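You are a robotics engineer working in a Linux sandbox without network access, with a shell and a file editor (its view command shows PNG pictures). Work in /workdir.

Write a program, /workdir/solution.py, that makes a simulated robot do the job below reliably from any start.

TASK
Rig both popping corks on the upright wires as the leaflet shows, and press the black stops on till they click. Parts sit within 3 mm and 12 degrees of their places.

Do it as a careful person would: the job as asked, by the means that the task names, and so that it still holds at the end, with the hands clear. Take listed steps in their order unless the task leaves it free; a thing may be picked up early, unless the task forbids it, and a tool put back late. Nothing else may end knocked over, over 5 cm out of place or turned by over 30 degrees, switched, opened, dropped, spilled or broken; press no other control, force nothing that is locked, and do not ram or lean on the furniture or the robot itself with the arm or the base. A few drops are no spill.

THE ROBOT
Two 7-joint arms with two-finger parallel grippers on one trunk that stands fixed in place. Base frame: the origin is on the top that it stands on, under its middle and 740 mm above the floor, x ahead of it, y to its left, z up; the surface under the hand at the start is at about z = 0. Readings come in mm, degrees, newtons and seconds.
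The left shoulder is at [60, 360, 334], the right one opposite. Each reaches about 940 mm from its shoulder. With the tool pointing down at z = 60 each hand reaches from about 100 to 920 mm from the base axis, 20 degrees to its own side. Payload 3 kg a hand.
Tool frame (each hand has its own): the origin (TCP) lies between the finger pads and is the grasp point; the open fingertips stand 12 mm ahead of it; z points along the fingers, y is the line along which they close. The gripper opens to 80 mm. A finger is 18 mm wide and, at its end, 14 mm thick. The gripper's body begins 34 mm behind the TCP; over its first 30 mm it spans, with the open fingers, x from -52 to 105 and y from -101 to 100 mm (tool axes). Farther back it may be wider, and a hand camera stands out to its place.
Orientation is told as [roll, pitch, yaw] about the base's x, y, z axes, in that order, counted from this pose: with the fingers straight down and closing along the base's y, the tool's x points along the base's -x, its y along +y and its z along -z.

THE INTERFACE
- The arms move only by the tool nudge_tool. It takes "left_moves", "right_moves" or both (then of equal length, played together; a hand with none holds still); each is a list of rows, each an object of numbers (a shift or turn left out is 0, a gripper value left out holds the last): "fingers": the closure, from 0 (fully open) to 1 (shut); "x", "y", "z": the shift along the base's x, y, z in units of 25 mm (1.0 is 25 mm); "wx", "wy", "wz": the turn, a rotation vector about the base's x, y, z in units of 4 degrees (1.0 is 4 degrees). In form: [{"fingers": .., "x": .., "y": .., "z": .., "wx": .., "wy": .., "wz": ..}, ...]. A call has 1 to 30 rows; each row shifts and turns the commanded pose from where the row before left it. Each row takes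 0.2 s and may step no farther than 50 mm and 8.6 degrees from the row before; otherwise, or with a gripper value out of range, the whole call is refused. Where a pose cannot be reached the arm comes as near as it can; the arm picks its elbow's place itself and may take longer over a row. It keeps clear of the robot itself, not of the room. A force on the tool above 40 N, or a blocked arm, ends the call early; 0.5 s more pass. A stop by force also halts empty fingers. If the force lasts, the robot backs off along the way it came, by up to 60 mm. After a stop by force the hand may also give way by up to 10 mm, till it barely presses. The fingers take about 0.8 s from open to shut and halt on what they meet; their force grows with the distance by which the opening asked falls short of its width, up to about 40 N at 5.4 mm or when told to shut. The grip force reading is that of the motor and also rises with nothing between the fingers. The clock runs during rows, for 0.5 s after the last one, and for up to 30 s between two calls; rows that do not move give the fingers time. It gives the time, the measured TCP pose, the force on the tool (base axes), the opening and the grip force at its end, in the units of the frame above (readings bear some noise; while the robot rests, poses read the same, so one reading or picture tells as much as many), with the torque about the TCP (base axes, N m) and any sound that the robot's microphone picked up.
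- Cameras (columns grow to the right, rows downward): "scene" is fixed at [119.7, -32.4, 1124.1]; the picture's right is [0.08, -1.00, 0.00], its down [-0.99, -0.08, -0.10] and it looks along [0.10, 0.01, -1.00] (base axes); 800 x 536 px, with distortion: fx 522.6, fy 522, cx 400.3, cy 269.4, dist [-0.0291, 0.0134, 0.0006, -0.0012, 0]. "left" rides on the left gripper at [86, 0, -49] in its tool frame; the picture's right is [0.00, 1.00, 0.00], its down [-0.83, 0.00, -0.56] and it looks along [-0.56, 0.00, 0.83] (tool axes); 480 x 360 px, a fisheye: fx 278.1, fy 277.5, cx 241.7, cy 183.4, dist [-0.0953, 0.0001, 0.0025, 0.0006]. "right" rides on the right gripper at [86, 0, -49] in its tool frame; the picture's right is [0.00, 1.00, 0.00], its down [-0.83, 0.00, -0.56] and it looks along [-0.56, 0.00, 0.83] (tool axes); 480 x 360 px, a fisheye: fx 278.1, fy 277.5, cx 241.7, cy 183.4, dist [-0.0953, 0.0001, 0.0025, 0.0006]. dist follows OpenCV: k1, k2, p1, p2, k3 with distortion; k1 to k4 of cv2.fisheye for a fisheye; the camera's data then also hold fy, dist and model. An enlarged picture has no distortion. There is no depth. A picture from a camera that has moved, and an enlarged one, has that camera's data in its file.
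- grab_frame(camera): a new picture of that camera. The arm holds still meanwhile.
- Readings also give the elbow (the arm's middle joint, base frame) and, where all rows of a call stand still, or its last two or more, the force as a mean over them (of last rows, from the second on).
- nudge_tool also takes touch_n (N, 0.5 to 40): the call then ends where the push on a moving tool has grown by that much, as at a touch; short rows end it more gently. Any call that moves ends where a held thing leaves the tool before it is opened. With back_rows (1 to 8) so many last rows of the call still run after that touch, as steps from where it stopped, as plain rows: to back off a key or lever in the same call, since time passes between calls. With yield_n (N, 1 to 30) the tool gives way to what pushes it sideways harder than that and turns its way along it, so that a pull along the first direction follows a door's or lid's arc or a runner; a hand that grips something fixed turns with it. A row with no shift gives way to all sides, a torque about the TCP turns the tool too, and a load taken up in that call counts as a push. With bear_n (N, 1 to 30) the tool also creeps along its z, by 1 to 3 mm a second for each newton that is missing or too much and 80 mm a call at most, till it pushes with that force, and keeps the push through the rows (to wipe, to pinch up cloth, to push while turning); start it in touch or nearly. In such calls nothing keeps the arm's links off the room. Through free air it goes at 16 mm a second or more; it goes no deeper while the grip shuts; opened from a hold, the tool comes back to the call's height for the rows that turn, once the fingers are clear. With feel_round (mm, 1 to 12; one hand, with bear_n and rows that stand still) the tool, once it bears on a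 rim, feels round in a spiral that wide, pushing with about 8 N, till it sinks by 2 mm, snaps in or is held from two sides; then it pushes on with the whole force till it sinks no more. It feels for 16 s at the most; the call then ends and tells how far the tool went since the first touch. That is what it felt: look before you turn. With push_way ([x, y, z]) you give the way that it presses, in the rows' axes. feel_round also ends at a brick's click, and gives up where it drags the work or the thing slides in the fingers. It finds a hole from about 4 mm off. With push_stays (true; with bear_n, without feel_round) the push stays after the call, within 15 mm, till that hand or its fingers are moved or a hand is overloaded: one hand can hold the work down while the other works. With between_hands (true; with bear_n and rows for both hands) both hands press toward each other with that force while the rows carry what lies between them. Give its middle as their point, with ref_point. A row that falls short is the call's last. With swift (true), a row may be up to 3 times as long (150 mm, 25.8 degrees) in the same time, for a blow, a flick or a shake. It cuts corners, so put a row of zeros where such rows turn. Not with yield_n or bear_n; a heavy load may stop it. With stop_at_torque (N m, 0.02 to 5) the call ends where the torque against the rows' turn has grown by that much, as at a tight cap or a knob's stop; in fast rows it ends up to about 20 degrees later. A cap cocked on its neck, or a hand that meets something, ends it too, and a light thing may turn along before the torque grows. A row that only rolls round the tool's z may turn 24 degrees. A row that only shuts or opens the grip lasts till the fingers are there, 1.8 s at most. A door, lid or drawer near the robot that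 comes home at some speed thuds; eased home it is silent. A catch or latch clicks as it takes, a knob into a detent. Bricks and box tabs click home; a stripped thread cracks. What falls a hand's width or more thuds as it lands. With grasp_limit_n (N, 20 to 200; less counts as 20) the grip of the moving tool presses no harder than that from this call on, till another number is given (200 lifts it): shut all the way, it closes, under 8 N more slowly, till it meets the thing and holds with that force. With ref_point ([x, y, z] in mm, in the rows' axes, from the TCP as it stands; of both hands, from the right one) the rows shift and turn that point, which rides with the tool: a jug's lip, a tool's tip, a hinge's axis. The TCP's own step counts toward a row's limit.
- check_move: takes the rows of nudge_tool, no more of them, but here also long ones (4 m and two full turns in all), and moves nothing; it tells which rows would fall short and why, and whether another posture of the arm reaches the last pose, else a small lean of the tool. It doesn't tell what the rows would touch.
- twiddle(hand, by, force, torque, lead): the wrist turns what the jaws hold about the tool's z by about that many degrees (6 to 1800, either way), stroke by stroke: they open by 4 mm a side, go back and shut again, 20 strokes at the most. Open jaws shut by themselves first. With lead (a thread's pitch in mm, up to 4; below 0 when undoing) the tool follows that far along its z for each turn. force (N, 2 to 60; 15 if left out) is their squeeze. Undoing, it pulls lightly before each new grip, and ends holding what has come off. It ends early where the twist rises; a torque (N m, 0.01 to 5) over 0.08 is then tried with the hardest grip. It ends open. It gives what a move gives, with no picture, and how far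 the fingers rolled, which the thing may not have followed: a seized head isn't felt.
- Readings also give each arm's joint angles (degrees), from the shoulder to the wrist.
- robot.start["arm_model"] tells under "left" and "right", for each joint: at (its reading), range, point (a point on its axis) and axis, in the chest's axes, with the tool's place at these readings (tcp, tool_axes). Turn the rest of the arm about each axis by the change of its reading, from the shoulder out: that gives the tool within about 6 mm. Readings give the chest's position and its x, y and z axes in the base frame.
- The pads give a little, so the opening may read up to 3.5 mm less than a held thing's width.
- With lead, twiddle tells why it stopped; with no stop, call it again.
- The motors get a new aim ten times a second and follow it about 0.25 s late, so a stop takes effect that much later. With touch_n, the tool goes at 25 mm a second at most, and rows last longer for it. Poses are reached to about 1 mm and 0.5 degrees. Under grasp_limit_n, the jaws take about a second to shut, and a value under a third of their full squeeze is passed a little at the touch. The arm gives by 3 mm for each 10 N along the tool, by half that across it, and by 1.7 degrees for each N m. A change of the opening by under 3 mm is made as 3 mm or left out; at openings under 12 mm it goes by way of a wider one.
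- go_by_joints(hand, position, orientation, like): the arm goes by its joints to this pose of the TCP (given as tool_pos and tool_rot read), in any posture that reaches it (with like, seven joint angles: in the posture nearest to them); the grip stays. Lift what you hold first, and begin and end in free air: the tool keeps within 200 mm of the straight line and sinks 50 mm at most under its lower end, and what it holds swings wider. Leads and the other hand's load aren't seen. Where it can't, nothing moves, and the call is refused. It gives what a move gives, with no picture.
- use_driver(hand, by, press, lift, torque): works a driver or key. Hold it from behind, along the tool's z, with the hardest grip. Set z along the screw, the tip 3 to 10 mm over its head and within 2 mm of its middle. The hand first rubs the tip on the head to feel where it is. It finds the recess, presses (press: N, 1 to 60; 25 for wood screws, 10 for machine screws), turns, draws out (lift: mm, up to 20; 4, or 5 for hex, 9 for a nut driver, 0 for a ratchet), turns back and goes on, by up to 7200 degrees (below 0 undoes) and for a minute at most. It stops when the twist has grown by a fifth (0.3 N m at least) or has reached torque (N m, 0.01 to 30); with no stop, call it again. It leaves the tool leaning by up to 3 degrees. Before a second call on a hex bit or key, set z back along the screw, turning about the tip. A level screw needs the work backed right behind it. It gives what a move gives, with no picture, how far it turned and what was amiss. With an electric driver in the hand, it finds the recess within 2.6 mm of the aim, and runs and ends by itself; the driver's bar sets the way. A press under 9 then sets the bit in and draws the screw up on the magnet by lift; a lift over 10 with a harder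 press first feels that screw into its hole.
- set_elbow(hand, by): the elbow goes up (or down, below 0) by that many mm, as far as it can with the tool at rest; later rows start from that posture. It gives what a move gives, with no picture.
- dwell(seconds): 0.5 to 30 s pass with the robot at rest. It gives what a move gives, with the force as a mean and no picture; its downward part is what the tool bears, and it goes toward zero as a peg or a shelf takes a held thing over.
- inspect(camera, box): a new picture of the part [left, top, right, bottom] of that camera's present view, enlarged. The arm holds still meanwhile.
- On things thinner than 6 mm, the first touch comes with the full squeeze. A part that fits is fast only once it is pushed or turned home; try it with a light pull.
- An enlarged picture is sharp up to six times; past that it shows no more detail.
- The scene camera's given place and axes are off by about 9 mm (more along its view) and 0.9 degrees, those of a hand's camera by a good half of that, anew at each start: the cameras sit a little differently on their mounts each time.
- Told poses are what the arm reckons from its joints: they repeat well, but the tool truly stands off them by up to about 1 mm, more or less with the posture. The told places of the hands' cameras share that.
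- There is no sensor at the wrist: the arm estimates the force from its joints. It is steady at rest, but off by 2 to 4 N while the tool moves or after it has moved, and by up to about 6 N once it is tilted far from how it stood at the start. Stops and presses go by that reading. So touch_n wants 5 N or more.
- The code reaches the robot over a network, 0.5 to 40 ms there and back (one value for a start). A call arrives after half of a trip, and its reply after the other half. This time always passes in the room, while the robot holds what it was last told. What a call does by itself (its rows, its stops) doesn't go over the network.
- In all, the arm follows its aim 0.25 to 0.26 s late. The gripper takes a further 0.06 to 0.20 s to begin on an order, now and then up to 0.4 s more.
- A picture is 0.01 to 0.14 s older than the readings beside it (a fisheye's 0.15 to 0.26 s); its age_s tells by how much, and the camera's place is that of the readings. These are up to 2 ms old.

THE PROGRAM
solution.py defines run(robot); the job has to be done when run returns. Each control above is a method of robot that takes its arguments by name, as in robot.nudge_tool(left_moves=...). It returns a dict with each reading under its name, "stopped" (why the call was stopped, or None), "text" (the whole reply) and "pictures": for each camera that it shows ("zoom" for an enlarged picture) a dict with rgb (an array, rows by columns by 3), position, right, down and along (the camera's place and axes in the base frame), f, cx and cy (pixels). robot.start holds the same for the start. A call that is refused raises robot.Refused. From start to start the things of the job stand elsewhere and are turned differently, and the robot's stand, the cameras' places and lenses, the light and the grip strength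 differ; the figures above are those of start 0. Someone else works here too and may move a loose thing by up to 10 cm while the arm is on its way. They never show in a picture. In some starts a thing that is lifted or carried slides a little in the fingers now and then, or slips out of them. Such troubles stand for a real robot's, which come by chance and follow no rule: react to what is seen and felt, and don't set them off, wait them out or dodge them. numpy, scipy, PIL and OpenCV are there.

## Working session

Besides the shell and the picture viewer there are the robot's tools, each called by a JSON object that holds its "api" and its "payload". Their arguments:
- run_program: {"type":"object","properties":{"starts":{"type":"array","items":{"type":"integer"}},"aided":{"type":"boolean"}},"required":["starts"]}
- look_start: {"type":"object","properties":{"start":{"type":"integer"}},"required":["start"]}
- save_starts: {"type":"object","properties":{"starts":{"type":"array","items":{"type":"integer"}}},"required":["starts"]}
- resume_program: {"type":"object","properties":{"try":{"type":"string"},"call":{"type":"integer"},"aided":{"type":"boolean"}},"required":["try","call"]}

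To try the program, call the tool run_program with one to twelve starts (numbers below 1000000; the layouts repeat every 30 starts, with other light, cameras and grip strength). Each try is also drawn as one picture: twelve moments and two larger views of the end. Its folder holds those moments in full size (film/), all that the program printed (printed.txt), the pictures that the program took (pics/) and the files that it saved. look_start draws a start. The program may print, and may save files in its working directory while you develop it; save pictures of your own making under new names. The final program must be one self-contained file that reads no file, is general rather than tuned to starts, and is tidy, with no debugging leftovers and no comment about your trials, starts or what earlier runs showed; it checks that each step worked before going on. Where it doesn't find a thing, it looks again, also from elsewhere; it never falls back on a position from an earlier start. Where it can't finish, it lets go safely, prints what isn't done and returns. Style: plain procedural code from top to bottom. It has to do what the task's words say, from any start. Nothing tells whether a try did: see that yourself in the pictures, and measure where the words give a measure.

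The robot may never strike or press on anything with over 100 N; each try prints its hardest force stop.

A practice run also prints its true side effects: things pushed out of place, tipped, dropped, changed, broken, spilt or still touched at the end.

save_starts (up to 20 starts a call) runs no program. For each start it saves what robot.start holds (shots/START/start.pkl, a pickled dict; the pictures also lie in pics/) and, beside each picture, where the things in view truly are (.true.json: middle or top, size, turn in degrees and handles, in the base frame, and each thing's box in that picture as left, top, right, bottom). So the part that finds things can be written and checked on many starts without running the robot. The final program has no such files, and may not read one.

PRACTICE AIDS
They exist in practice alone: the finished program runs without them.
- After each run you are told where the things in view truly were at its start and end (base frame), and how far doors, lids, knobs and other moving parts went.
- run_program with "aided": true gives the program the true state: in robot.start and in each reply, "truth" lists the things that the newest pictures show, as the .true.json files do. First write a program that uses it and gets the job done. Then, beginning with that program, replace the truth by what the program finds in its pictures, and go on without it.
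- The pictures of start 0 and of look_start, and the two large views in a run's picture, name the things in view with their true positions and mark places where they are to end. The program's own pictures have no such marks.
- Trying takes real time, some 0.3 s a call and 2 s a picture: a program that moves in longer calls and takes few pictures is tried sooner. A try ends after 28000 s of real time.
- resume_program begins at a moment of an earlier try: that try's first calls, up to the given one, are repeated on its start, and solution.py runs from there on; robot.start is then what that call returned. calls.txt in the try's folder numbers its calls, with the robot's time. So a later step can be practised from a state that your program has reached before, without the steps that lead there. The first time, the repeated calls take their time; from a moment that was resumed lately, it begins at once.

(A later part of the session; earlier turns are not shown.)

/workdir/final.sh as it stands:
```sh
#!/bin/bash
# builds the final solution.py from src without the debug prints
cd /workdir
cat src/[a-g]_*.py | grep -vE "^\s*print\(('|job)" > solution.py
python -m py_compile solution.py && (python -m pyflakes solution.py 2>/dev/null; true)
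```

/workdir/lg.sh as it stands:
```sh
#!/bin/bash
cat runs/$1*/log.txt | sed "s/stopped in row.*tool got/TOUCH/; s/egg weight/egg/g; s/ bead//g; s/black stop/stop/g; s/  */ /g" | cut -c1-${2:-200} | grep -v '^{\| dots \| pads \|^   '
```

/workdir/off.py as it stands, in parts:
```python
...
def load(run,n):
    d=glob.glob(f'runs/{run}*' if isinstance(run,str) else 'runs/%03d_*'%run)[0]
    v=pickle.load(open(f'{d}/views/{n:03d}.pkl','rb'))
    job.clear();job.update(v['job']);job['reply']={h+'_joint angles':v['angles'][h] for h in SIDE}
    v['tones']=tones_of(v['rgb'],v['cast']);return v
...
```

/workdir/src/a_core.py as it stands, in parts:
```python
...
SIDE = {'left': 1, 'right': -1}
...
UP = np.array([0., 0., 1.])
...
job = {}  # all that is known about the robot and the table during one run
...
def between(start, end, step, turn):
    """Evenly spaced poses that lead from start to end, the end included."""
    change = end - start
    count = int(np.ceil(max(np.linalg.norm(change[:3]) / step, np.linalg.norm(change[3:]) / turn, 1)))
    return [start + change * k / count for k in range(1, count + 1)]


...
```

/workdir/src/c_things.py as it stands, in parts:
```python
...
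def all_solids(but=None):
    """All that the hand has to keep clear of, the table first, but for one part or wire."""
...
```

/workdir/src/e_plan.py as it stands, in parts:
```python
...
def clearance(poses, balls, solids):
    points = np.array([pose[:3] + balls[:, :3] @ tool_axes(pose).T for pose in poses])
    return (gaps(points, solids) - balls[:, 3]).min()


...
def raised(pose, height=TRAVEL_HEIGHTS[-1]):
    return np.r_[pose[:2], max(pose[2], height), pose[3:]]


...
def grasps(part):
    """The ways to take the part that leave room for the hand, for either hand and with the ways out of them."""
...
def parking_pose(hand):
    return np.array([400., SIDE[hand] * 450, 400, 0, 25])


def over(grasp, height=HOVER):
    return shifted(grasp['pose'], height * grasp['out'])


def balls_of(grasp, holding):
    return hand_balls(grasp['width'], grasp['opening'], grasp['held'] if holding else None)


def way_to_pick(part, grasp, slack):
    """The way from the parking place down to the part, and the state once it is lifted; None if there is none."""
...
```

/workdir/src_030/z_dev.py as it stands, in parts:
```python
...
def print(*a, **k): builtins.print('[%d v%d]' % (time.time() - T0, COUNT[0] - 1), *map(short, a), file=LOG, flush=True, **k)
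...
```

{"api": "run_program", "payload": {"starts": [1005,1023,1112,1234,1346,1451,1579,1680,1708,1822,1944,2058]}}

```text
start 1005: the program ran to its end; ended at 895 s after 634 calls; force stops 0; side effects: none; picture: runs/037_start1005/film.png
truly, at the start (base frame, mm): egg weight middle [436.0, 149.0, 11.0], turned 71.0 degrees; orange popping cork middle [480.0, -8.0, 17.0], turned -153.0 degrees; red bead middle [270.0, 66.0, 7.0], turned -51.0 degrees; egg weight middle [519.0, 233.0, 11.0], turned 66.0 degrees; brass bead middle [176.0, 28.0, 7.0], turned 8.0 degrees; green popping cork middle [297.0, 156.0, 33.0], turned 150.0 degrees; blue bead middle [359.0, 425.0, 7.0], turned -82.0 degrees; line stop middle [387.0, -186.0, 17.0], turned 76.0 degrees; line stop middle [290.0, -295.0, 7.0], turned 135.0 degrees; cork leaflet middle [662.0, 4.0, 133.0], turned -96.0 degrees; bead peg board middle [381.0, -157.0, 9.0], turned -100.0 degrees; cork peg board middle [380.0, 275.0, 9.0], turned -90.0 degrees
truly, at the end (base frame, mm): egg weight middle [391.0, -10.0, 61.0], turned 51.0 degrees; brass bead middle [390.0, -9.0, 79.0], turned 92.0 degrees; orange popping cork middle [391.0, 90.0, 118.0], turned -4.0 degrees; red bead middle [391.0, 90.0, 158.0], turned -45.0 degrees; egg weight middle [389.0, 90.0, 61.0], turned 137.0 degrees; brass bead middle [390.0, 91.0, 79.0], turned 7.0 degrees; green popping cork middle [389.0, -10.0, 118.0], turned 70.0 degrees; blue bead middle [390.0, -10.0, 158.0], turned -92.0 degrees; line stop middle [390.0, 90.0, 193.0], turned 6.0 degrees; line stop middle [390.0, -10.0, 193.0], turned -15.0 degrees; cork peg board middle [380.0, 275.0, 9.0], turned -90.0 degrees
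The orange cork: it has to be taken anew to reach the wire.
The orange cork: as the arm stands now, it would touch something.
The blue bead: it slipped out of the fingers.
The wire by the orange dot is rigged.
The wire by the green dot is rigged.

start 1023: the program ran to its end; ended at 813 s after 556 calls; force stops 0; side effects: none; picture: runs/037_start1023/film.png
truly, at the start (base frame, mm): egg weight middle [429.0, 395.0, 21.0], turned -125.0 degrees; brass bead middle [208.0, -178.0, 7.0], turned 67.0 degrees; orange popping cork middle [515.0, -168.0, 43.0], turned -92.0 degrees; red bead middle [319.0, -260.0, 6.0], turned -85.0 degrees; egg weight middle [124.0, 43.0, 11.0], turned -138.0 degrees; brass bead middle [345.0, 231.0, 17.0], turned -119.0 degrees; green popping cork middle [496.0, 337.0, 43.0], turned 8.0 degrees; blue bead middle [240.0, 59.0, 7.0], turned -158.0 degrees; line stop middle [272.0, -44.0, 7.0], turned 133.0 degrees; line stop middle [459.0, -30.0, 7.0], turned -148.0 degrees; cork leaflet middle [689.0, -62.0, 133.0], turned -91.0 degrees; cork peg board middle [403.0, 321.0, 9.0], turned -75.0 degrees; bead peg board middle [431.0, -207.0, 9.0], turned -90.0 degrees
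truly, at the end (base frame, mm): egg weight middle [390.0, 90.0, 61.0], turned -134.0 degrees; brass bead middle [391.0, -10.0, 79.0], turned 86.0 degrees; orange popping cork middle [389.0, 90.0, 118.0], turned -128.0 degrees; red bead middle [390.0, 90.0, 158.0], turned 143.0 degrees; egg weight middle [391.0, -10.0, 61.0], turned -131.0 degrees; brass bead middle [391.0, 90.0, 79.0], turned -119.0 degrees; green popping cork middle [389.0, -9.0, 118.0], turned 14.0 degrees; blue bead middle [389.0, -10.0, 158.0], turned -154.0 degrees; line stop middle [390.0, -10.0, 193.0], turned -105.0 degrees; line stop middle [390.0, 90.0, 193.0], turned -40.0 degrees; cork peg board middle [403.0, 321.0, 9.0], turned -75.0 degrees
The black stop: it has to be taken anew to reach the wire.
The black stop: it has to be taken anew to reach the wire.
The wire by the orange dot is rigged.
The wire by the green dot is rigged.

start 1112: the program ran to its end; ended at 492 s after 389 calls; force stops 0; side effects: none; picture: runs/037_start1112/film.png
truly, at the start (base frame, mm): egg weight middle [456.0, -82.0, 11.0], turned -60.0 degrees; brass bead middle [449.0, -175.0, 7.0], turned 8.0 degrees; orange popping cork middle [236.0, -201.0, 43.0], turned -34.0 degrees; red bead middle [498.0, -41.0, 7.0], turned -103.0 degrees; egg weight middle [383.0, 180.0, 21.0], turned 109.0 degrees; brass bead middle [305.0, -62.0, 7.0], turned -69.0 degrees; green popping cork middle [350.0, 341.0, 33.0], turned -111.0 degrees; blue bead middle [434.0, 173.0, 17.0], turned -82.0 degrees; line stop middle [291.0, -400.0, 7.0], turned 13.0 degrees; line stop middle [452.0, -418.0, 7.0], turned -114.0 degrees; cork peg board middle [473.0, 159.0, 9.0], turned -91.0 degrees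; cork leaflet middle [657.0, -193.0, 133.0], turned -80.0 degrees
truly, at the end (base frame, mm): egg weight middle [390.0, -110.0, 61.0], turned -54.0 degrees; brass bead middle [390.0, -109.0, 79.0], turned -45.0 degrees; orange popping cork middle [391.0, -10.0, 118.0], turned -56.0 degrees; red bead middle [498.0, -41.0, 7.0], turned -103.0 degrees; egg weight middle [390.0, -11.0, 61.0], turned 75.0 degrees; brass bead middle [390.0, -10.0, 79.0], turned -69.0 degrees; green popping cork middle [391.0, -110.0, 118.0], turned -117.0 degrees; blue bead middle [434.0, 173.0, 17.0], turned -82.0 degrees; line stop middle [291.0, -400.0, 7.0], turned 13.0 degrees; line stop middle [452.0, -418.0, 7.0], turned -114.0 degrees; bead peg board middle [320.0, -271.0, 9.0], turned -91.0 degrees
The egg weight: it is no longer in its place.
The red bead: there is no way to take the red bead.
The red bead: there is no way to take the red bead.
Giving up: there is no way to take the red bead.
The wire by the orange dot still lacks: red bead, black stop.
The wire by the green dot still lacks: blue bead, black stop.

start 1234: the program ran to its end; ended at 683 s after 493 calls; force stops 0; side effects: none; picture: runs/037_start1234/film.png
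truly, at the start (base frame, mm): egg weight middle [210.0, 235.0, 21.0], turned -63.0 degrees; brass bead middle [191.0, -111.0, 7.0], turned -106.0 degrees; orange popping cork middle [475.0, -274.0, 43.0], turned 90.0 degrees; red bead middle [175.0, -260.0, 7.0], turned -173.0 degrees; egg weight middle [468.0, -17.0, 11.0], turned -121.0 degrees; brass bead middle [321.0, 154.0, 17.0], turned -3.0 degrees; green popping cork middle [441.0, 196.0, 33.0], turned 37.0 degrees; blue bead middle [258.0, 146.0, 17.0], turned 55.0 degrees; line stop middle [458.0, -324.0, 17.0], turned -112.0 degrees; line stop middle [201.0, -341.0, 7.0], turned -7.0 degrees; cork leaflet middle [617.0, -17.0, 133.0], turned -95.0 degrees
truly, at the end (base frame, mm): egg weight middle [390.0, -10.0, 61.0], turned -58.0 degrees; brass bead middle [390.0, -110.0, 79.0], turned -113.0 degrees; orange popping cork middle [390.0, -10.0, 118.0], turned 88.0 degrees; red bead middle [390.0, -9.0, 158.0], turned 179.0 degrees; egg weight middle [391.0, -110.0, 61.0], turned -126.0 degrees; brass bead middle [390.0, -10.0, 79.0], turned -12.0 degrees; green popping cork middle [391.0, -111.0, 118.0], turned 38.0 degrees; blue bead middle [390.0, -110.0, 158.0], turned 67.0 degrees; line stop middle [390.0, -10.0, 193.0], turned -29.0 degrees; line stop middle [390.0, -110.0, 193.0], turned 135.0 degrees; bead peg board middle [382.0, -275.0, 9.0], turned -90.0 degrees
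The wire by the orange dot is rigged.
The wire by the green dot is rigged.

start 1346: the program ran to its end; ended at 809 s after 567 calls; force stops 0; side effects: none; picture: runs/037_start1346/film.png
truly, at the start (base frame, mm): egg weight middle [278.0, 18.0, 11.0], turned -175.0 degrees; brass bead middle [208.0, -37.0, 7.0], turned 88.0 degrees; orange popping cork middle [594.0, -221.0, 33.0], turned -78.0 degrees; red bead middle [281.0, -142.0, 7.0], turned -144.0 degrees; egg weight middle [430.0, 83.0, 21.0], turned -48.0 degrees; brass bead middle [506.0, -152.0, 7.0], turned 53.0 degrees; green popping cork middle [474.0, 303.0, 33.0], turned 26.0 degrees; blue bead middle [332.0, -10.0, 7.0], turned 81.0 degrees; line stop middle [128.0, -106.0, 7.0], turned 113.0 degrees; line stop middle [468.0, -36.0, 7.0], turned -133.0 degrees; cork leaflet middle [677.0, 69.0, 133.0], turned -85.0 degrees; cork peg board middle [415.0, 152.0, 9.0], turned -102.0 degrees; bead peg board middle [380.0, -295.0, 9.0], turned -90.0 degrees
truly, at the end (base frame, mm): egg weight middle [390.0, -110.0, 61.0], turned 159.0 degrees; brass bead middle [390.0, -10.0, 79.0], turned 82.0 degrees; orange popping cork middle [390.0, -9.0, 118.0], turned -84.0 degrees; red bead middle [390.0, -10.0, 158.0], turned -146.0 degrees; egg weight middle [390.0, -10.0, 61.0], turned -41.0 degrees; brass bead middle [390.0, -110.0, 79.0], turned 76.0 degrees; green popping cork middle [390.0, -111.0, 118.0], turned -162.0 degrees; blue bead middle [390.0, -110.0, 158.0], turned 68.0 degrees; line stop middle [390.0, -110.0, 193.0], turned 15.0 degrees; line stop middle [390.0, -10.0, 193.0], turned 85.0 degrees; bead peg board middle [380.0, -295.0, 9.0], turned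 -90.0 degrees
The green cork: it is no longer in its place.
The green cork: it has to be taken anew to reach the wire.
The black stop: it has to be taken anew to reach the wire.
The wire by the orange dot is rigged.
The wire by the green dot is rigged.

start 1451: the program ran to its end; ended at 728 s after 519 calls; force stops 0; side effects: none; picture: runs/037_start1451/film.png
truly, at the start (base frame, mm): egg weight middle [381.0, 214.0, 21.0], turned -115.0 degrees; brass bead middle [274.0, -114.0, 7.0], turned -129.0 degrees; orange popping cork middle [392.0, -214.0, 43.0], turned 96.0 degrees; red bead middle [267.0, -155.0, 17.0], turned -113.0 degrees; egg weight middle [220.0, -24.0, 11.0], turned -115.0 degrees; brass bead middle [272.0, 195.0, 17.0], turned -144.0 degrees; green popping cork middle [316.0, 424.0, 33.0], turned 101.0 degrees; blue bead middle [383.0, 270.0, 17.0], turned -97.0 degrees; line stop middle [493.0, -89.0, 7.0], turned -142.0 degrees; line stop middle [403.0, 55.0, 7.0], turned 93.0 degrees; cork leaflet middle [635.0, 19.0, 133.0], turned -91.0 degrees
truly, at the end (base frame, mm): egg weight middle [340.0, 90.0, 61.0], turned -110.0 degrees; brass bead middle [340.0, -10.0, 79.0], turned -144.0 degrees; orange popping cork middle [341.0, 90.0, 118.0], turned 90.0 degrees; red bead middle [340.0, 90.0, 158.0], turned -117.0 degrees; egg weight middle [340.0, -10.0, 61.0], turned -130.0 degrees; brass bead middle [340.0, 90.0, 79.0], turned -128.0 degrees; green popping cork middle [340.0, -11.0, 118.0], turned 105.0 degrees; blue bead middle [340.0, -9.0, 158.0], turned -89.0 degrees; line stop middle [340.0, -10.0, 193.0], turned -26.0 degrees; line stop middle [340.0, 90.0, 193.0], turned 102.0 degrees
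The black stop: it has to be taken anew to reach the wire.
The wire by the orange dot is rigged.
The wire by the green dot is rigged.

start 1579: the program ran to its end; ended at 826 s after 603 calls; force stops 0; side effects: none; picture: runs/037_start1579/film.png
truly, at the start (base frame, mm): egg weight middle [486.0, 102.0, 11.0], turned -79.0 degrees; brass bead middle [391.0, -214.0, 17.0], turned 7.0 degrees; orange popping cork middle [456.0, -63.0, 33.0], turned -144.0 degrees; red bead middle [292.0, 49.0, 7.0], turned -102.0 degrees; egg weight middle [92.0, 166.0, 11.0], turned -72.0 degrees; brass bead middle [548.0, 369.0, 7.0], turned -118.0 degrees; green popping cork middle [322.0, 242.0, 43.0], turned 179.0 degrees; blue bead middle [196.0, 68.0, 7.0], turned 64.0 degrees; line stop middle [239.0, -24.0, 7.0], turned -10.0 degrees; line stop middle [302.0, 102.0, 7.0], turned 33.0 degrees; cork leaflet middle [651.0, 91.0, 133.0], turned -86.0 degrees; cork peg board middle [372.0, 271.0, 9.0], turned -89.0 degrees
truly, at the end (base frame, mm): egg weight middle [390.0, 90.0, 61.0], turned -74.0 degrees; brass bead middle [390.0, -10.0, 79.0], turned -7.0 degrees; orange popping cork middle [391.0, 90.0, 118.0], turned -127.0 degrees; red bead middle [390.0, 90.0, 158.0], turned -113.0 degrees; egg weight middle [391.0, -10.0, 61.0], turned 67.0 degrees; brass bead middle [390.0, 91.0, 79.0], turned -107.0 degrees; green popping cork middle [390.0, -9.0, 118.0], turned -163.0 degrees; blue bead middle [391.0, -10.0, 158.0], turned 68.0 degrees; line stop middle [390.0, -10.0, 193.0], turned -33.0 degrees; line stop middle [390.0, 90.0, 193.0], turned 60.0 degrees; cork peg board middle [372.0, 271.0, 9.0], turned -89.0 degrees
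The egg weight: it is no longer in its place.
The orange cork: it slipped out of the fingers.
The wire by the orange dot is rigged.
The wire by the green dot is rigged.

start 1680: the program ran to its end; ended at 890 s after 652 calls; force stops 0; side effects: none; picture: runs/037_start1680/film.png
truly, at the start (base frame, mm): egg weight middle [254.0, 246.0, 11.0], turned -106.0 degrees; brass bead middle [362.0, -431.0, 7.0], turned 117.0 degrees; orange popping cork middle [546.0, -228.0, 33.0], turned 45.0 degrees; red bead middle [164.0, -229.0, 7.0], turned 94.0 degrees; egg weight middle [514.0, 166.0, 11.0], turned 99.0 degrees; brass bead middle [330.0, -109.0, 7.0], turned -175.0 degrees; green popping cork middle [137.0, 75.0, 33.0], turned 79.0 degrees; blue bead middle [205.0, 235.0, 7.0], turned 49.0 degrees; line stop middle [249.0, 18.0, 7.0], turned 19.0 degrees; line stop middle [520.0, -141.0, 7.0], turned 87.0 degrees; cork leaflet middle [670.0, 80.0, 133.0], turned -85.0 degrees; cork peg board middle [380.0, 225.0, 9.0], turned -90.0 degrees; bead peg board middle [380.0, -245.0, 9.0], turned -90.0 degrees
truly, at the end (base frame, mm): egg weight middle [390.0, 40.0, 61.0], turned -130.0 degrees; orange popping cork middle [389.0, 40.0, 118.0], turned 93.0 degrees; red bead middle [389.0, 40.0, 158.0], turned 86.0 degrees; egg weight middle [390.0, -60.0, 61.0], turned 97.0 degrees; brass bead middle [390.0, 40.0, 79.0], turned -172.0 degrees; green popping cork middle [390.0, -61.0, 118.0], turned 84.0 degrees; blue bead middle [390.0, -60.0, 158.0], turned 54.0 degrees; line stop middle [390.0, 40.0, 193.0], turned 60.0 degrees; line stop middle [390.0, -60.0, 193.0], turned -100.0 degrees; bead peg board middle [380.0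, -245.0, 9.0], turned -90.0 degrees
The orange cork: it is no longer in its place.
The black stop: it has to be taken anew to reach the wire.
The wire by the orange dot is rigged.
The wire by the green dot is rigged.

start 1708: the program ran to its end; ended at 764 s after 537 calls; force stops 0; side effects: none; picture: runs/037_start1708/film.png
truly, at the start (base frame, mm): egg weight middle [472.0, 355.0, 11.0], turned 47.0 degrees; brass bead middle [196.0, -266.0, 7.0], turned 88.0 degrees; orange popping cork middle [338.0, -19.0, 33.0], turned 154.0 degrees; red bead middle [468.0, 43.0, 7.0], turned -130.0 degrees; egg weight middle [328.0, 56.0, 11.0], turned -139.0 degrees; brass bead middle [491.0, -58.0, 7.0], turned 49.0 degrees; green popping cork middle [522.0, 272.0, 18.0], turned 91.0 degrees; blue bead middle [347.0, 247.0, 17.0], turned -117.0 degrees; line stop middle [494.0, -110.0, 7.0], turned -19.0 degrees; line stop middle [444.0, -398.0, 7.0], turned 177.0 degrees; cork peg board middle [380.0, 225.0, 9.0], turned -90.0 degrees; cork leaflet middle [660.0, 80.0, 133.0], turned -93.0 degrees
truly, at the end (base frame, mm): egg weight middle [390.0, 41.0, 61.0], turned 55.0 degrees; brass bead middle [390.0, -59.0, 79.0], turned 73.0 degrees; orange popping cork middle [391.0, 40.0, 118.0], turned -1.0 degrees; red bead middle [390.0, 40.0, 158.0], turned -112.0 degrees; egg weight middle [391.0, -60.0, 61.0], turned -114.0 degrees; brass bead middle [390.0, 41.0, 79.0], turned 41.0 degrees; green popping cork middle [389.0, -60.0, 118.0], turned -162.0 degrees; blue bead middle [390.0, -60.0, 158.0], turned -127.0 degrees; line stop middle [390.0, 40.0, 193.0], turned -19.0 degrees; line stop middle [390.0, -60.0, 193.0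], turned -45.0 degrees; bead peg board middle [380.0, -245.0, 9.0], turned -90.0 degrees
The blue bead: it is no longer in its place.
The wire by the orange dot is rigged.
The wire by the green dot is rigged.

start 1822: the program ran to its end; ended at 738 s after 521 calls; force stops 0; side effects: none; picture: runs/037_start1822/film.png
truly, at the start (base frame, mm): egg weight middle [345.0, 16.0, 11.0], turned -3.0 degrees; brass bead middle [229.0, -375.0, 17.0], turned -8.0 degrees; orange popping cork middle [508.0, -345.0, 33.0], turned -156.0 degrees; red bead middle [145.0, -219.0, 7.0], turned 110.0 degrees; egg weight middle [355.0, -106.0, 11.0], turned -10.0 degrees; brass bead middle [435.0, 25.0, 7.0], turned 35.0 degrees; green popping cork middle [209.0, 249.0, 33.0], turned 42.0 degrees; blue bead middle [74.0, 106.0, 7.0], turned -132.0 degrees; line stop middle [396.0, -36.0, 7.0], turned -113.0 degrees; line stop middle [413.0, -209.0, 7.0], turned 96.0 degrees; bead peg board middle [290.0, -395.0, 9.0], turned -112.0 degrees; cork leaflet middle [577.0, -50.0, 133.0], turned -93.0 degrees
truly, at the end (base frame, mm): egg weight middle [290.0, -60.0, 61.0], turned 2.0 degrees; brass bead middle [290.0, -160.0, 79.0], turned -6.0 degrees; orange popping cork middle [291.0, -60.0, 118.0], turned -101.0 degrees; red bead middle [290.0, -60.0, 158.0], turned 36.0 degrees; egg weight middle [291.0, -160.0, 61.0], turned -8.0 degrees; brass bead middle [290.0, -60.0, 79.0], turned 47.0 degrees; green popping cork middle [290.0, -159.0, 118.0], turned 47.0 degrees; blue bead middle [291.0, -160.0, 158.0], turned -139.0 degrees; line stop middle [290.0, -60.0, 193.0], turned 92.0 degrees; line stop middle [290.0, -160.0, 193.0],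 turned -70.0 degrees; bead peg board middle [290.0, -395.0, 9.0], turned -112.0 degrees
The black stop: it has to be taken anew to reach the wire.
The wire by the orange dot is rigged.
The wire by the green dot is rigged.

start 1944: the program ran to its end; ended at 646 s after 492 calls; force stops 0; side effects: none; picture: runs/037_start1944/film.png
truly, at the start (base frame, mm): egg weight middle [453.0, 7.0, 11.0], turned 157.0 degrees; brass bead middle [274.0, 137.0, 7.0], turned -97.0 degrees; orange popping cork middle [521.0, -241.0, 33.0], turned 177.0 degrees; red bead middle [270.0, 178.0, 7.0], turned 1.0 degrees; egg weight middle [538.0, 341.0, 11.0], turned 18.0 degrees; brass bead middle [285.0, 76.0, 7.0], turned 131.0 degrees; green popping cork middle [412.0, 471.0, 33.0], turned -18.0 degrees; blue bead middle [518.0, 200.0, 7.0], turned -115.0 degrees; line stop middle [310.0, 33.0, 7.0], turned -106.0 degrees; line stop middle [258.0, -32.0, 6.0], turned -61.0 degrees; cork leaflet middle [671.0, 121.0, 133.0], turned -91.0 degrees; cork peg board middle [380.0, 325.0, 9.0], turned -90.0 degrees; bead peg board middle [305.0, -148.0, 9.0], turned -98.0 degrees
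truly, at the end (base frame, mm): egg weight middle [390.0, 40.0, 61.0], turned 150.0 degrees; brass bead middle [390.0, 140.0, 79.0], turned -83.0 degrees; orange popping cork middle [390.0, 140.0, 118.0], turned 172.0 degrees; red bead middle [390.0, 140.0, 158.0], turned 24.0 degrees; egg weight middle [390.0, 140.0, 61.0], turned 52.0 degrees; brass bead middle [390.0, 41.0, 79.0], turned 141.0 degrees; green popping cork middle [389.0, 40.0, 118.0], turned -14.0 degrees; blue bead middle [391.0, 40.0, 158.0], turned -111.0 degrees; line stop middle [390.0, 140.0, 193.0], turned 90.0 degrees; line stop middle [390.0, 40.0, 193.0], turned 159.0 degrees; cork peg board middle [380.0, 325.0, 9.0], turned -90.0 degrees
The wire by the orange dot is rigged.
The wire by the green dot is rigged.

start 2058: the program ran to its end; ended at 808 s after 551 calls; force stops 0; side effects: none; picture: runs/037_start2058/film.png
truly, at the start (base frame, mm): egg weight middle [202.0, 23.0, 11.0], turned 128.0 degrees; brass bead middle [132.0, 3.0, 7.0], turned 163.0 degrees; orange popping cork middle [83.0, -16.0, 33.0], turned -107.0 degrees; red bead middle [222.0, -86.0, 7.0], turned 7.0 degrees; egg weight middle [325.0, 268.0, 21.0], turned 30.0 degrees; brass bead middle [385.0, 61.0, 7.0], turned 173.0 degrees; green popping cork middle [260.0, 155.0, 33.0], turned 64.0 degrees; blue bead middle [152.0, 147.0, 7.0], turned 28.0 degrees; line stop middle [209.0, -272.0, 17.0], turned -180.0 degrees; line stop middle [165.0, 34.0, 7.0], turned 83.0 degrees; cork leaflet middle [522.0, 39.0, 133.0], turned -88.0 degrees
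truly, at the end (base frame, mm): egg weight middle [290.0, -10.0, 61.0], turned 143.0 degrees; brass bead middle [290.0, -10.0, 79.0], turned 125.0 degrees; orange popping cork middle [289.0, 90.0, 118.0], turned -26.0 degrees; red bead middle [290.0, 90.0, 158.0], turned 75.0 degrees; egg weight middle [291.0, 90.0, 61.0], turned 35.0 degrees; brass bead middle [290.0, 90.0, 79.0], turned 173.0 degrees; green popping cork middle [290.0, -10.0, 118.0], turned 4.0 degrees; blue bead middle [290.0, -10.0, 158.0], turned 98.0 degrees; line stop middle [290.0, -10.0, 193.0], turned -85.0 degrees; line stop middle [290.0, 90.0, 193.0], turned 35.0 degrees; cork peg board middle [257.0, 313.0, 9.0], turned -64.0 degrees
The black stop: it has to be taken anew to reach the wire.
The black stop: it has to be taken anew to reach the wire.
The wire by the orange dot is rigged.
The wire by the green dot is rigged.
```

```bash
cd /workdir && cmp solution.py solution_037.py.bak && cat src/*.py > solution.py && echo dev && cat t22.py
```

```text
dev
exec(open('lay.py').read())
if __name__=='__main__':
  for s in map(int,sys.argv[1:]):
    full(s);t0=time.time();line=''
    for step in STEPS:
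        for wire,kind in zip(job['wires'],step):
            c=[p for p in job['parts'] if p['kind']==kind]
            if c:
                part=max(c,key=lambda p:p['middle']@(wire['foot']-placed(job['stand'],[0,0,0])))
                g,w=next(ways_to_take(part,wire),(None,None));how=''
                if g and not next(ways_to_thread(g,way_to_pick(part,g,12)[1],wire),None): how='OTHER'
                if not g: line+=f" NONE[{kind} {part['middle'].round()} {part['axis'].round(1)}]"
                elif (how:=how+'TIGHT'*(not way_to_pick(part,g,0)[1])) or g['cost']>22: line+=f" {how}[{kind[:5]} {part['middle'][:2].round()} {g['hand'][0]} {g['pose'][3:].round()} c{g['cost']:.0f}]"
                forget(part)
            wire['parts'].append(on_wire(wire,kind))
    print(s,'%.0fs'%(time.time()-t0),line.replace('  ',' '),flush=True)
```

{"api": "run_program", "payload": {"starts": [1112], "aided": true}}

```text
start 1112: the program ran to its end; ended at 456 s after 362 calls; force stops 0; side effects: none; picture: runs/038_start1112/film.png
truly, at the start (base frame, mm): egg weight middle [456.0, -82.0, 11.0], turned -60.0 degrees; brass bead middle [449.0, -175.0, 7.0], turned 8.0 degrees; orange popping cork middle [236.0, -201.0, 43.0], turned -34.0 degrees; red bead middle [498.0, -41.0, 7.0], turned -103.0 degrees; egg weight middle [383.0, 180.0, 21.0], turned 109.0 degrees; brass bead middle [305.0, -62.0, 7.0], turned -69.0 degrees; green popping cork middle [350.0, 341.0, 33.0], turned -111.0 degrees; blue bead middle [434.0, 173.0, 17.0], turned -82.0 degrees; line stop middle [291.0, -400.0, 7.0], turned 13.0 degrees; line stop middle [452.0, -418.0, 7.0], turned -114.0 degrees; cork peg board middle [473.0, 159.0, 9.0], turned -91.0 degrees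; cork leaflet middle [657.0, -193.0, 133.0], turned -80.0 degrees
truly, at the end (base frame, mm): egg weight middle [389.0, -110.0, 61.0], turned -52.0 degrees; brass bead middle [390.0, -109.0, 79.0], turned -10.0 degrees; orange popping cork middle [391.0, -10.0, 118.0], turned -42.0 degrees; red bead middle [498.0, -41.0, 7.0], turned -103.0 degrees; egg weight middle [390.0, -11.0, 61.0], turned 98.0 degrees; brass bead middle [389.0, -10.0, 79.0], turned -73.0 degrees; green popping cork middle [391.0, -110.0, 118.0], turned -107.0 degrees; blue bead middle [434.0, 173.0, 17.0], turned -82.0 degrees; line stop middle [291.0, -400.0, 7.0], turned 13.0 degrees; line stop middle [452.0, -418.0, 7.0], turned -114.0 degrees; bead peg board middle [320.0, -271.0, 9.0], turned -91.0 degrees
```

```bash
cd /workdir && ./final.sh && cmp solution.py solution_037.py.bak; ls -d runs/038*; grep -n -A3 " turn left" runs/038*/log.txt | cut -c1-220; ./lg.sh 038 240 | awk '/===== red/{p=1} /===== blue/{p=0} p' | head -24
```

```text
runs/038_start1112
15:[69 v34] turn left [ -0.12  -0.01   0.14 390.62 -58.19  -0.19] 0.35
16-[79 v34]
17-[390.62 -58.19  -0.19]
18-[ 564.46 -207.21   10.  ]
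[331 v83] ===== red
[334 v85] glance right {red [498.8 -40.13 7. ] [ 0. -0. 1.] 1.23} {red [498.26 -40.02 7. ] [-0. -0. 1.] 1.22}
[339 v85] The red: there is no way to take the red.
[343 v87] glance right {red [498.26 -40.02 7. ] [-0. -0. 1.] 1.22 True} {red [498.62 -40.07 7. ] [-0. 0. 1.] 1.22}
[347 v87] The red: there is no way to take the red.
[352 v89] glance right {red [498.62 -40.07 7. ] [-0. 0. 1.] 1.22 True} {red [498.48 -40.3 7. ] [-0. -0. 1.] 1.22}
[356 v89] Giving up: there is no way to take the red.
[356 v89] The wire by the orange dot still lacks: red, stop.
[356 v89] The wire by the green dot still lacks: blue, stop.
[356 v89] END 455.50
```

```bash
cd /workdir && cat lay.py; cat > t43.py <<'EOF'
exec(open('lay.py').read())
v=load('038_start1112',89)
job['reply'].update({h+'_joint angles':job[h]['rest'] for h in SIDE})
for h in SIDE: job[h]['pose']=parking_pose(h)
print(job['stand'],job['leaflet'],job['boards'])
for p in job['parts']: print(p['kind'],p['middle'],p['axis'],round(p['score'],2))
part={'kind':'red bead','middle':np.array([498.5,-40.3,7]),'axis':UP,'score':1.2}
job['parts']=[p for p in job['parts'] if p['kind']!='red bead']+[part]
G=grasps(part);print(len(G))
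for g in sorted(G,key=lambda g:g['cost'])[:40]:
    hand,solids,balls=g['hand'],all_solids(part),balls_of(g,False)
    c=clearance(between(g['pose'],over(g),12,3),balls_of(g,True),solids)
    ups=[round(clearance(between(over(g),raised(over(g),H),12,3),balls,solids),1) for H in (110,170,250,330)]
    print(hand,g['pose'][3:],'up' if g['out'] is UP else 'back','room %.1f out %.1f'%(g['room'],c),ups,way_to_pick(part,g,8)[0] is not None)
EOF
OMP_NUM_THREADS=1 python t43.py | sed 's/np.float64//g'
```

```text
exec(open('off.py').read())
import json
def layout(s):
    d={}
    for c in ['scene','left','right']:
        for t in json.load(open(f'shots/{s}/pics/000_{c}.true.json'))['things']: d[(t['name'],tuple(t['centre']))]=t
    fake(s);job['parts']=[];job['boards']=[];job['stand']=None
    for t in d.values():
        k=kname(t['name']);c=np.array(t['centre'],float)
        if k in KINDS:
            if t['tilt']<30: ax=UP;c[2]=KINDS[k]['half']+t['foot_top_z'][0]
            else: ax=turned(t['yaw']+90*('bead' in k),KINDS[k]['tilt'])[:,2]
            job['parts'].append({'kind':k,'middle':c,'axis':ax,'score':1})
        elif 'leaflet' in k: job['leaflet']=np.r_[(c-94*heading(t['yaw']+90))[:2],t['yaw']+90]
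        elif 'board' in k: job['boards'].append(np.r_[c[:2],t['yaw']+90])
        elif 'stand' in k: job['stand']=np.r_[c[:2],0]
        else: print('?',t)
    return d
import sys
ST=pickle.load(open('v/stands.pkl','rb'))
def full(s):
    layout(s);job['stand']=np.r_[ST[s],0.]
    for p in job['parts']:
        if upright(p): p['middle'][2]=KINDS[p['kind']]['half']+10*(p['middle'][2]>KINDS[p['kind']]['half']+5)
    job['boards']=[b for b in job['boards']]
    job['wires']=[{'foot':f,'parts':[],'clicked':False} for f in placed(job['stand'],WIRES_ON_STAND)]
    for p in job['parts']:
        if p['middle'][2]-(KINDS[p['kind']]['half'] if upright(p) else KINDS[p['kind']]['radius'])>6 and support_under(p['middle'])==0:
            for off in ([0,0],[60,0],[-60,0],[0,50],[0,-50],[60,50],[60,-50],[-60,50],[-60,-50]):
                b=np.r_[p['middle'][:2]+off,0]
                if not any(covers(b,BOARD_HALF+12,q['middle']) and q['middle'][2]-(KINDS[q['kind']]['half'] if upright(q) else KINDS[q['kind']]['radius'])<6 for q in job['parts']): break
            job['boards'].append(b)
CASES=[(2,'red bead',498),(4,'egg weight',468),(4,'black stop',201),(6,'blue bead',279),(8,'black stop',458),(9,'black stop',478),(11,'black stop',403),(13,'brass bead',267),(14,'brass bead',522),(17,'brass bead',150),(18,'brass bead',385),(18,'orange cork',83),(21,'red bead',199),(21,'blue bead',422),(23,'egg weight',510),(26,'blue bead',332),(27,'brass bead',535),(29,'blue bead',394)]
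def setup(s,kind,x):
    full(s)
    part=[p for p in job['parts'] if p['kind']==kind and abs(p['middle'][0]-x)<2][0]
    for step in STEPS:
        if kind in step:
            if step[0]!=kind: job['wires'][0]['parts'].append(on_wire(job['wires'][0],step[0]));job['parts']=[p for p in job['parts'] if p['kind']!=step[0]]
            break
        for w,k in zip(job['wires'],step): w['parts'].append(on_wire(w,k));job['parts']=[p for p in job['parts'] if p['kind']!=k]
    return part
def plan_img(part,pose=None,balls=None):
    x,y=np.meshgrid(np.arange(220,-220,-1.),np.arange(220,-220,-1.),indexing='ij');S=all_solids()[1:]
    im=np.full((440,440,3),255,np.uint8)
    for z,c in ((5,(200,220,240)),(17,(120,160,200)),(60,(0,160,0)),(150,(200,100,0)),(260,(0,0,0))):
        P=np.dstack([x+part['middle'][0],y+part['middle'][1],np.full_like(x,z)]);g=gaps(P,S)
        cs,_=cv2.findContours((g<.6).astype(np.uint8),cv2.RETR_LIST,cv2.CHAIN_APPROX_NONE);cv2.drawContours(im,cs,-1,c,1)
    if pose is not None:
        for b in balls:
            q=pose[:3]+tool_axes(pose)@b[:3]-part['middle']
            if b[2]>-140: cv2.circle(im,(int(220-q[1]),int(220-q[0])),int(b[3]),(0,0,255),1)
    return im
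[390.62 -58.19  -0.19] [ 564.46 -207.21   10.  ] [array([474., 160.,  -1.]), array([ 320., -270.,   -2.])]
blue bead [436.55 174.42  16.99] [-0.  0.  1.] 1.22
black stop [ 291.6  -398.17    6.45] [ 0.97  0.25 -0.  ] 0.76
black stop [ 452.39 -416.66    6.45] [-0.39 -0.92 -0.  ] 0.66
58
right [10.  0.] back room 5.3 out 6.5 [(6.8), (7.1), (7.3), (7.3)] False
right [15.  0.] back room 5.3 out 5.4 [(5.7), (6.0), (6.2), (6.2)] False
right [ 10. -12.] back room 6.0 out 4.8 [(4.8), (4.8), (4.8), (4.8)] False
right [ 15. -12.] back room 4.7 out -5.3 [(-5.3), (-5.3), (-5.3), (-5.3)] False
left [10.  0.] back room 5.3 out 6.5 [(6.8), (7.1), (7.3), (7.3)] False
left [ 10. -12.] back room 6.0 out 4.8 [(4.8), (4.8), (4.8), (4.8)] False
left [15.  0.] back room 5.3 out 5.4 [(5.7), (6.0), (6.2), (6.2)] False
left [ 15. -12.] back room 4.7 out -5.3 [(-5.3), (-5.3), (-5.3), (-5.3)] False
right [15.  7.] back room 5.0 out 8.4 [(15.8), (16.5), (16.9), (16.9)] False
right [10.  7.] back room 5.6 out 7.9 [(13.2), (13.9), (14.4), (14.4)] False
right [ 10. -12.] up room 6.0 out 6.2 [(6.2), (6.2), (6.2), (6.2)] False
right [  5. -12.] back room 3.7 out -2.5 [(-0.7), (-0.7), (-0.7), (-0.7)] False
right [ 15. -12.] up room 4.7 out -1.7 [(-1.7), (-1.7), (-1.7), (-1.7)] False
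left [10.  7.] back room 5.6 out 7.9 [(13.2), (13.9), (14.4), (14.4)] False
left [ 10. -12.] up room 6.0 out 6.2 [(6.2), (6.2), (6.2), (6.2)] False
left [15.  7.] back room 5.0 out 8.4 [(15.8), (16.5), (16.9), (16.9)] False
left [  5. -12.] back room 3.7 out -2.5 [(-0.7), (-0.7), (-0.7), (-0.7)] False
left [ 15. -12.] up room 4.7 out -1.7 [(-1.7), (-1.7), (-1.7), (-1.7)] False
right [15.  7.] up room 5.0 out 7.4 [(12.7), (12.7), (12.6), (12.6)] False
right [10.  7.] up room 5.6 out 7.5 [(12.8), (12.8), (12.7), (12.6)] False
right [  5. -12.] up room 3.7 out -3.0 [(-3.0), (-3.0), (-3.0), (-3.0)] False
right [20.  7.] back room 2.5 out 5.5 [(13.9), (14.6), (15.1), (15.1)] False
left [10.  7.] up room 5.6 out 7.5 [(12.8), (12.8), (12.7), (12.6)] False
left [15.  7.] up room 5.0 out 7.4 [(12.7), (12.7), (12.6), (12.6)] False
left [  5. -12.] up room 3.7 out -3.0 [(-3.0), (-3.0), (-3.0), (-3.0)] False
left [20.  7.] back room 2.5 out 5.5 [(13.9), (14.6), (15.1), (15.1)] False
right [20.  7.] up room 2.5 out 4.3 [(10.1), (10.1), (10.0), (9.9)] False
right [20.  0.] back room 1.8 out 1.8 [(2.2), (2.5), (2.8), (2.7)] False
left [20.  7.] up room 2.5 out 4.3 [(10.1), (10.1), (10.0), (9.9)] False
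right [30.  7.] back room 1.1 out 2.5 [(11.9), (12.7), (13.2), (13.2)] False
right [5. 7.] back room 1.2 out 1.8 [(8.7), (9.5), (10.1), (10.0)] False
left [20.  0.] back room 1.8 out 1.8 [(2.2), (2.5), (2.8), (2.7)] False
right [25.  7.] back room 0.8 out 4.1 [(13.1), (13.8), (14.3), (14.3)] False
right [150.  14.] back room 1.2 out -5.5 [(-4.0), (-3.8), (-3.5), (-3.6)] False
left [5. 7.] back room 1.2 out 1.8 [(8.7), (9.5), (10.1), (10.0)] False
left [30.  7.] back room 1.1 out 2.5 [(11.9), (12.7), (13.2), (13.2)] False
right [-210.   14.] back room 1.2 out -5.5 [(-4.0), (-3.8), (-3.5), (-3.6)] False
right [30.  7.] up room 1.1 out 1.1 [(7.4), (7.5), (7.3), (7.3)] False
right [5. 7.] up room 1.2 out 1.2 [(7.5), (7.6), (7.4), (7.4)] False
left [25.  7.] back room 0.8 out 4.1 [(13.1), (13.8), (14.3), (14.3)] False
```

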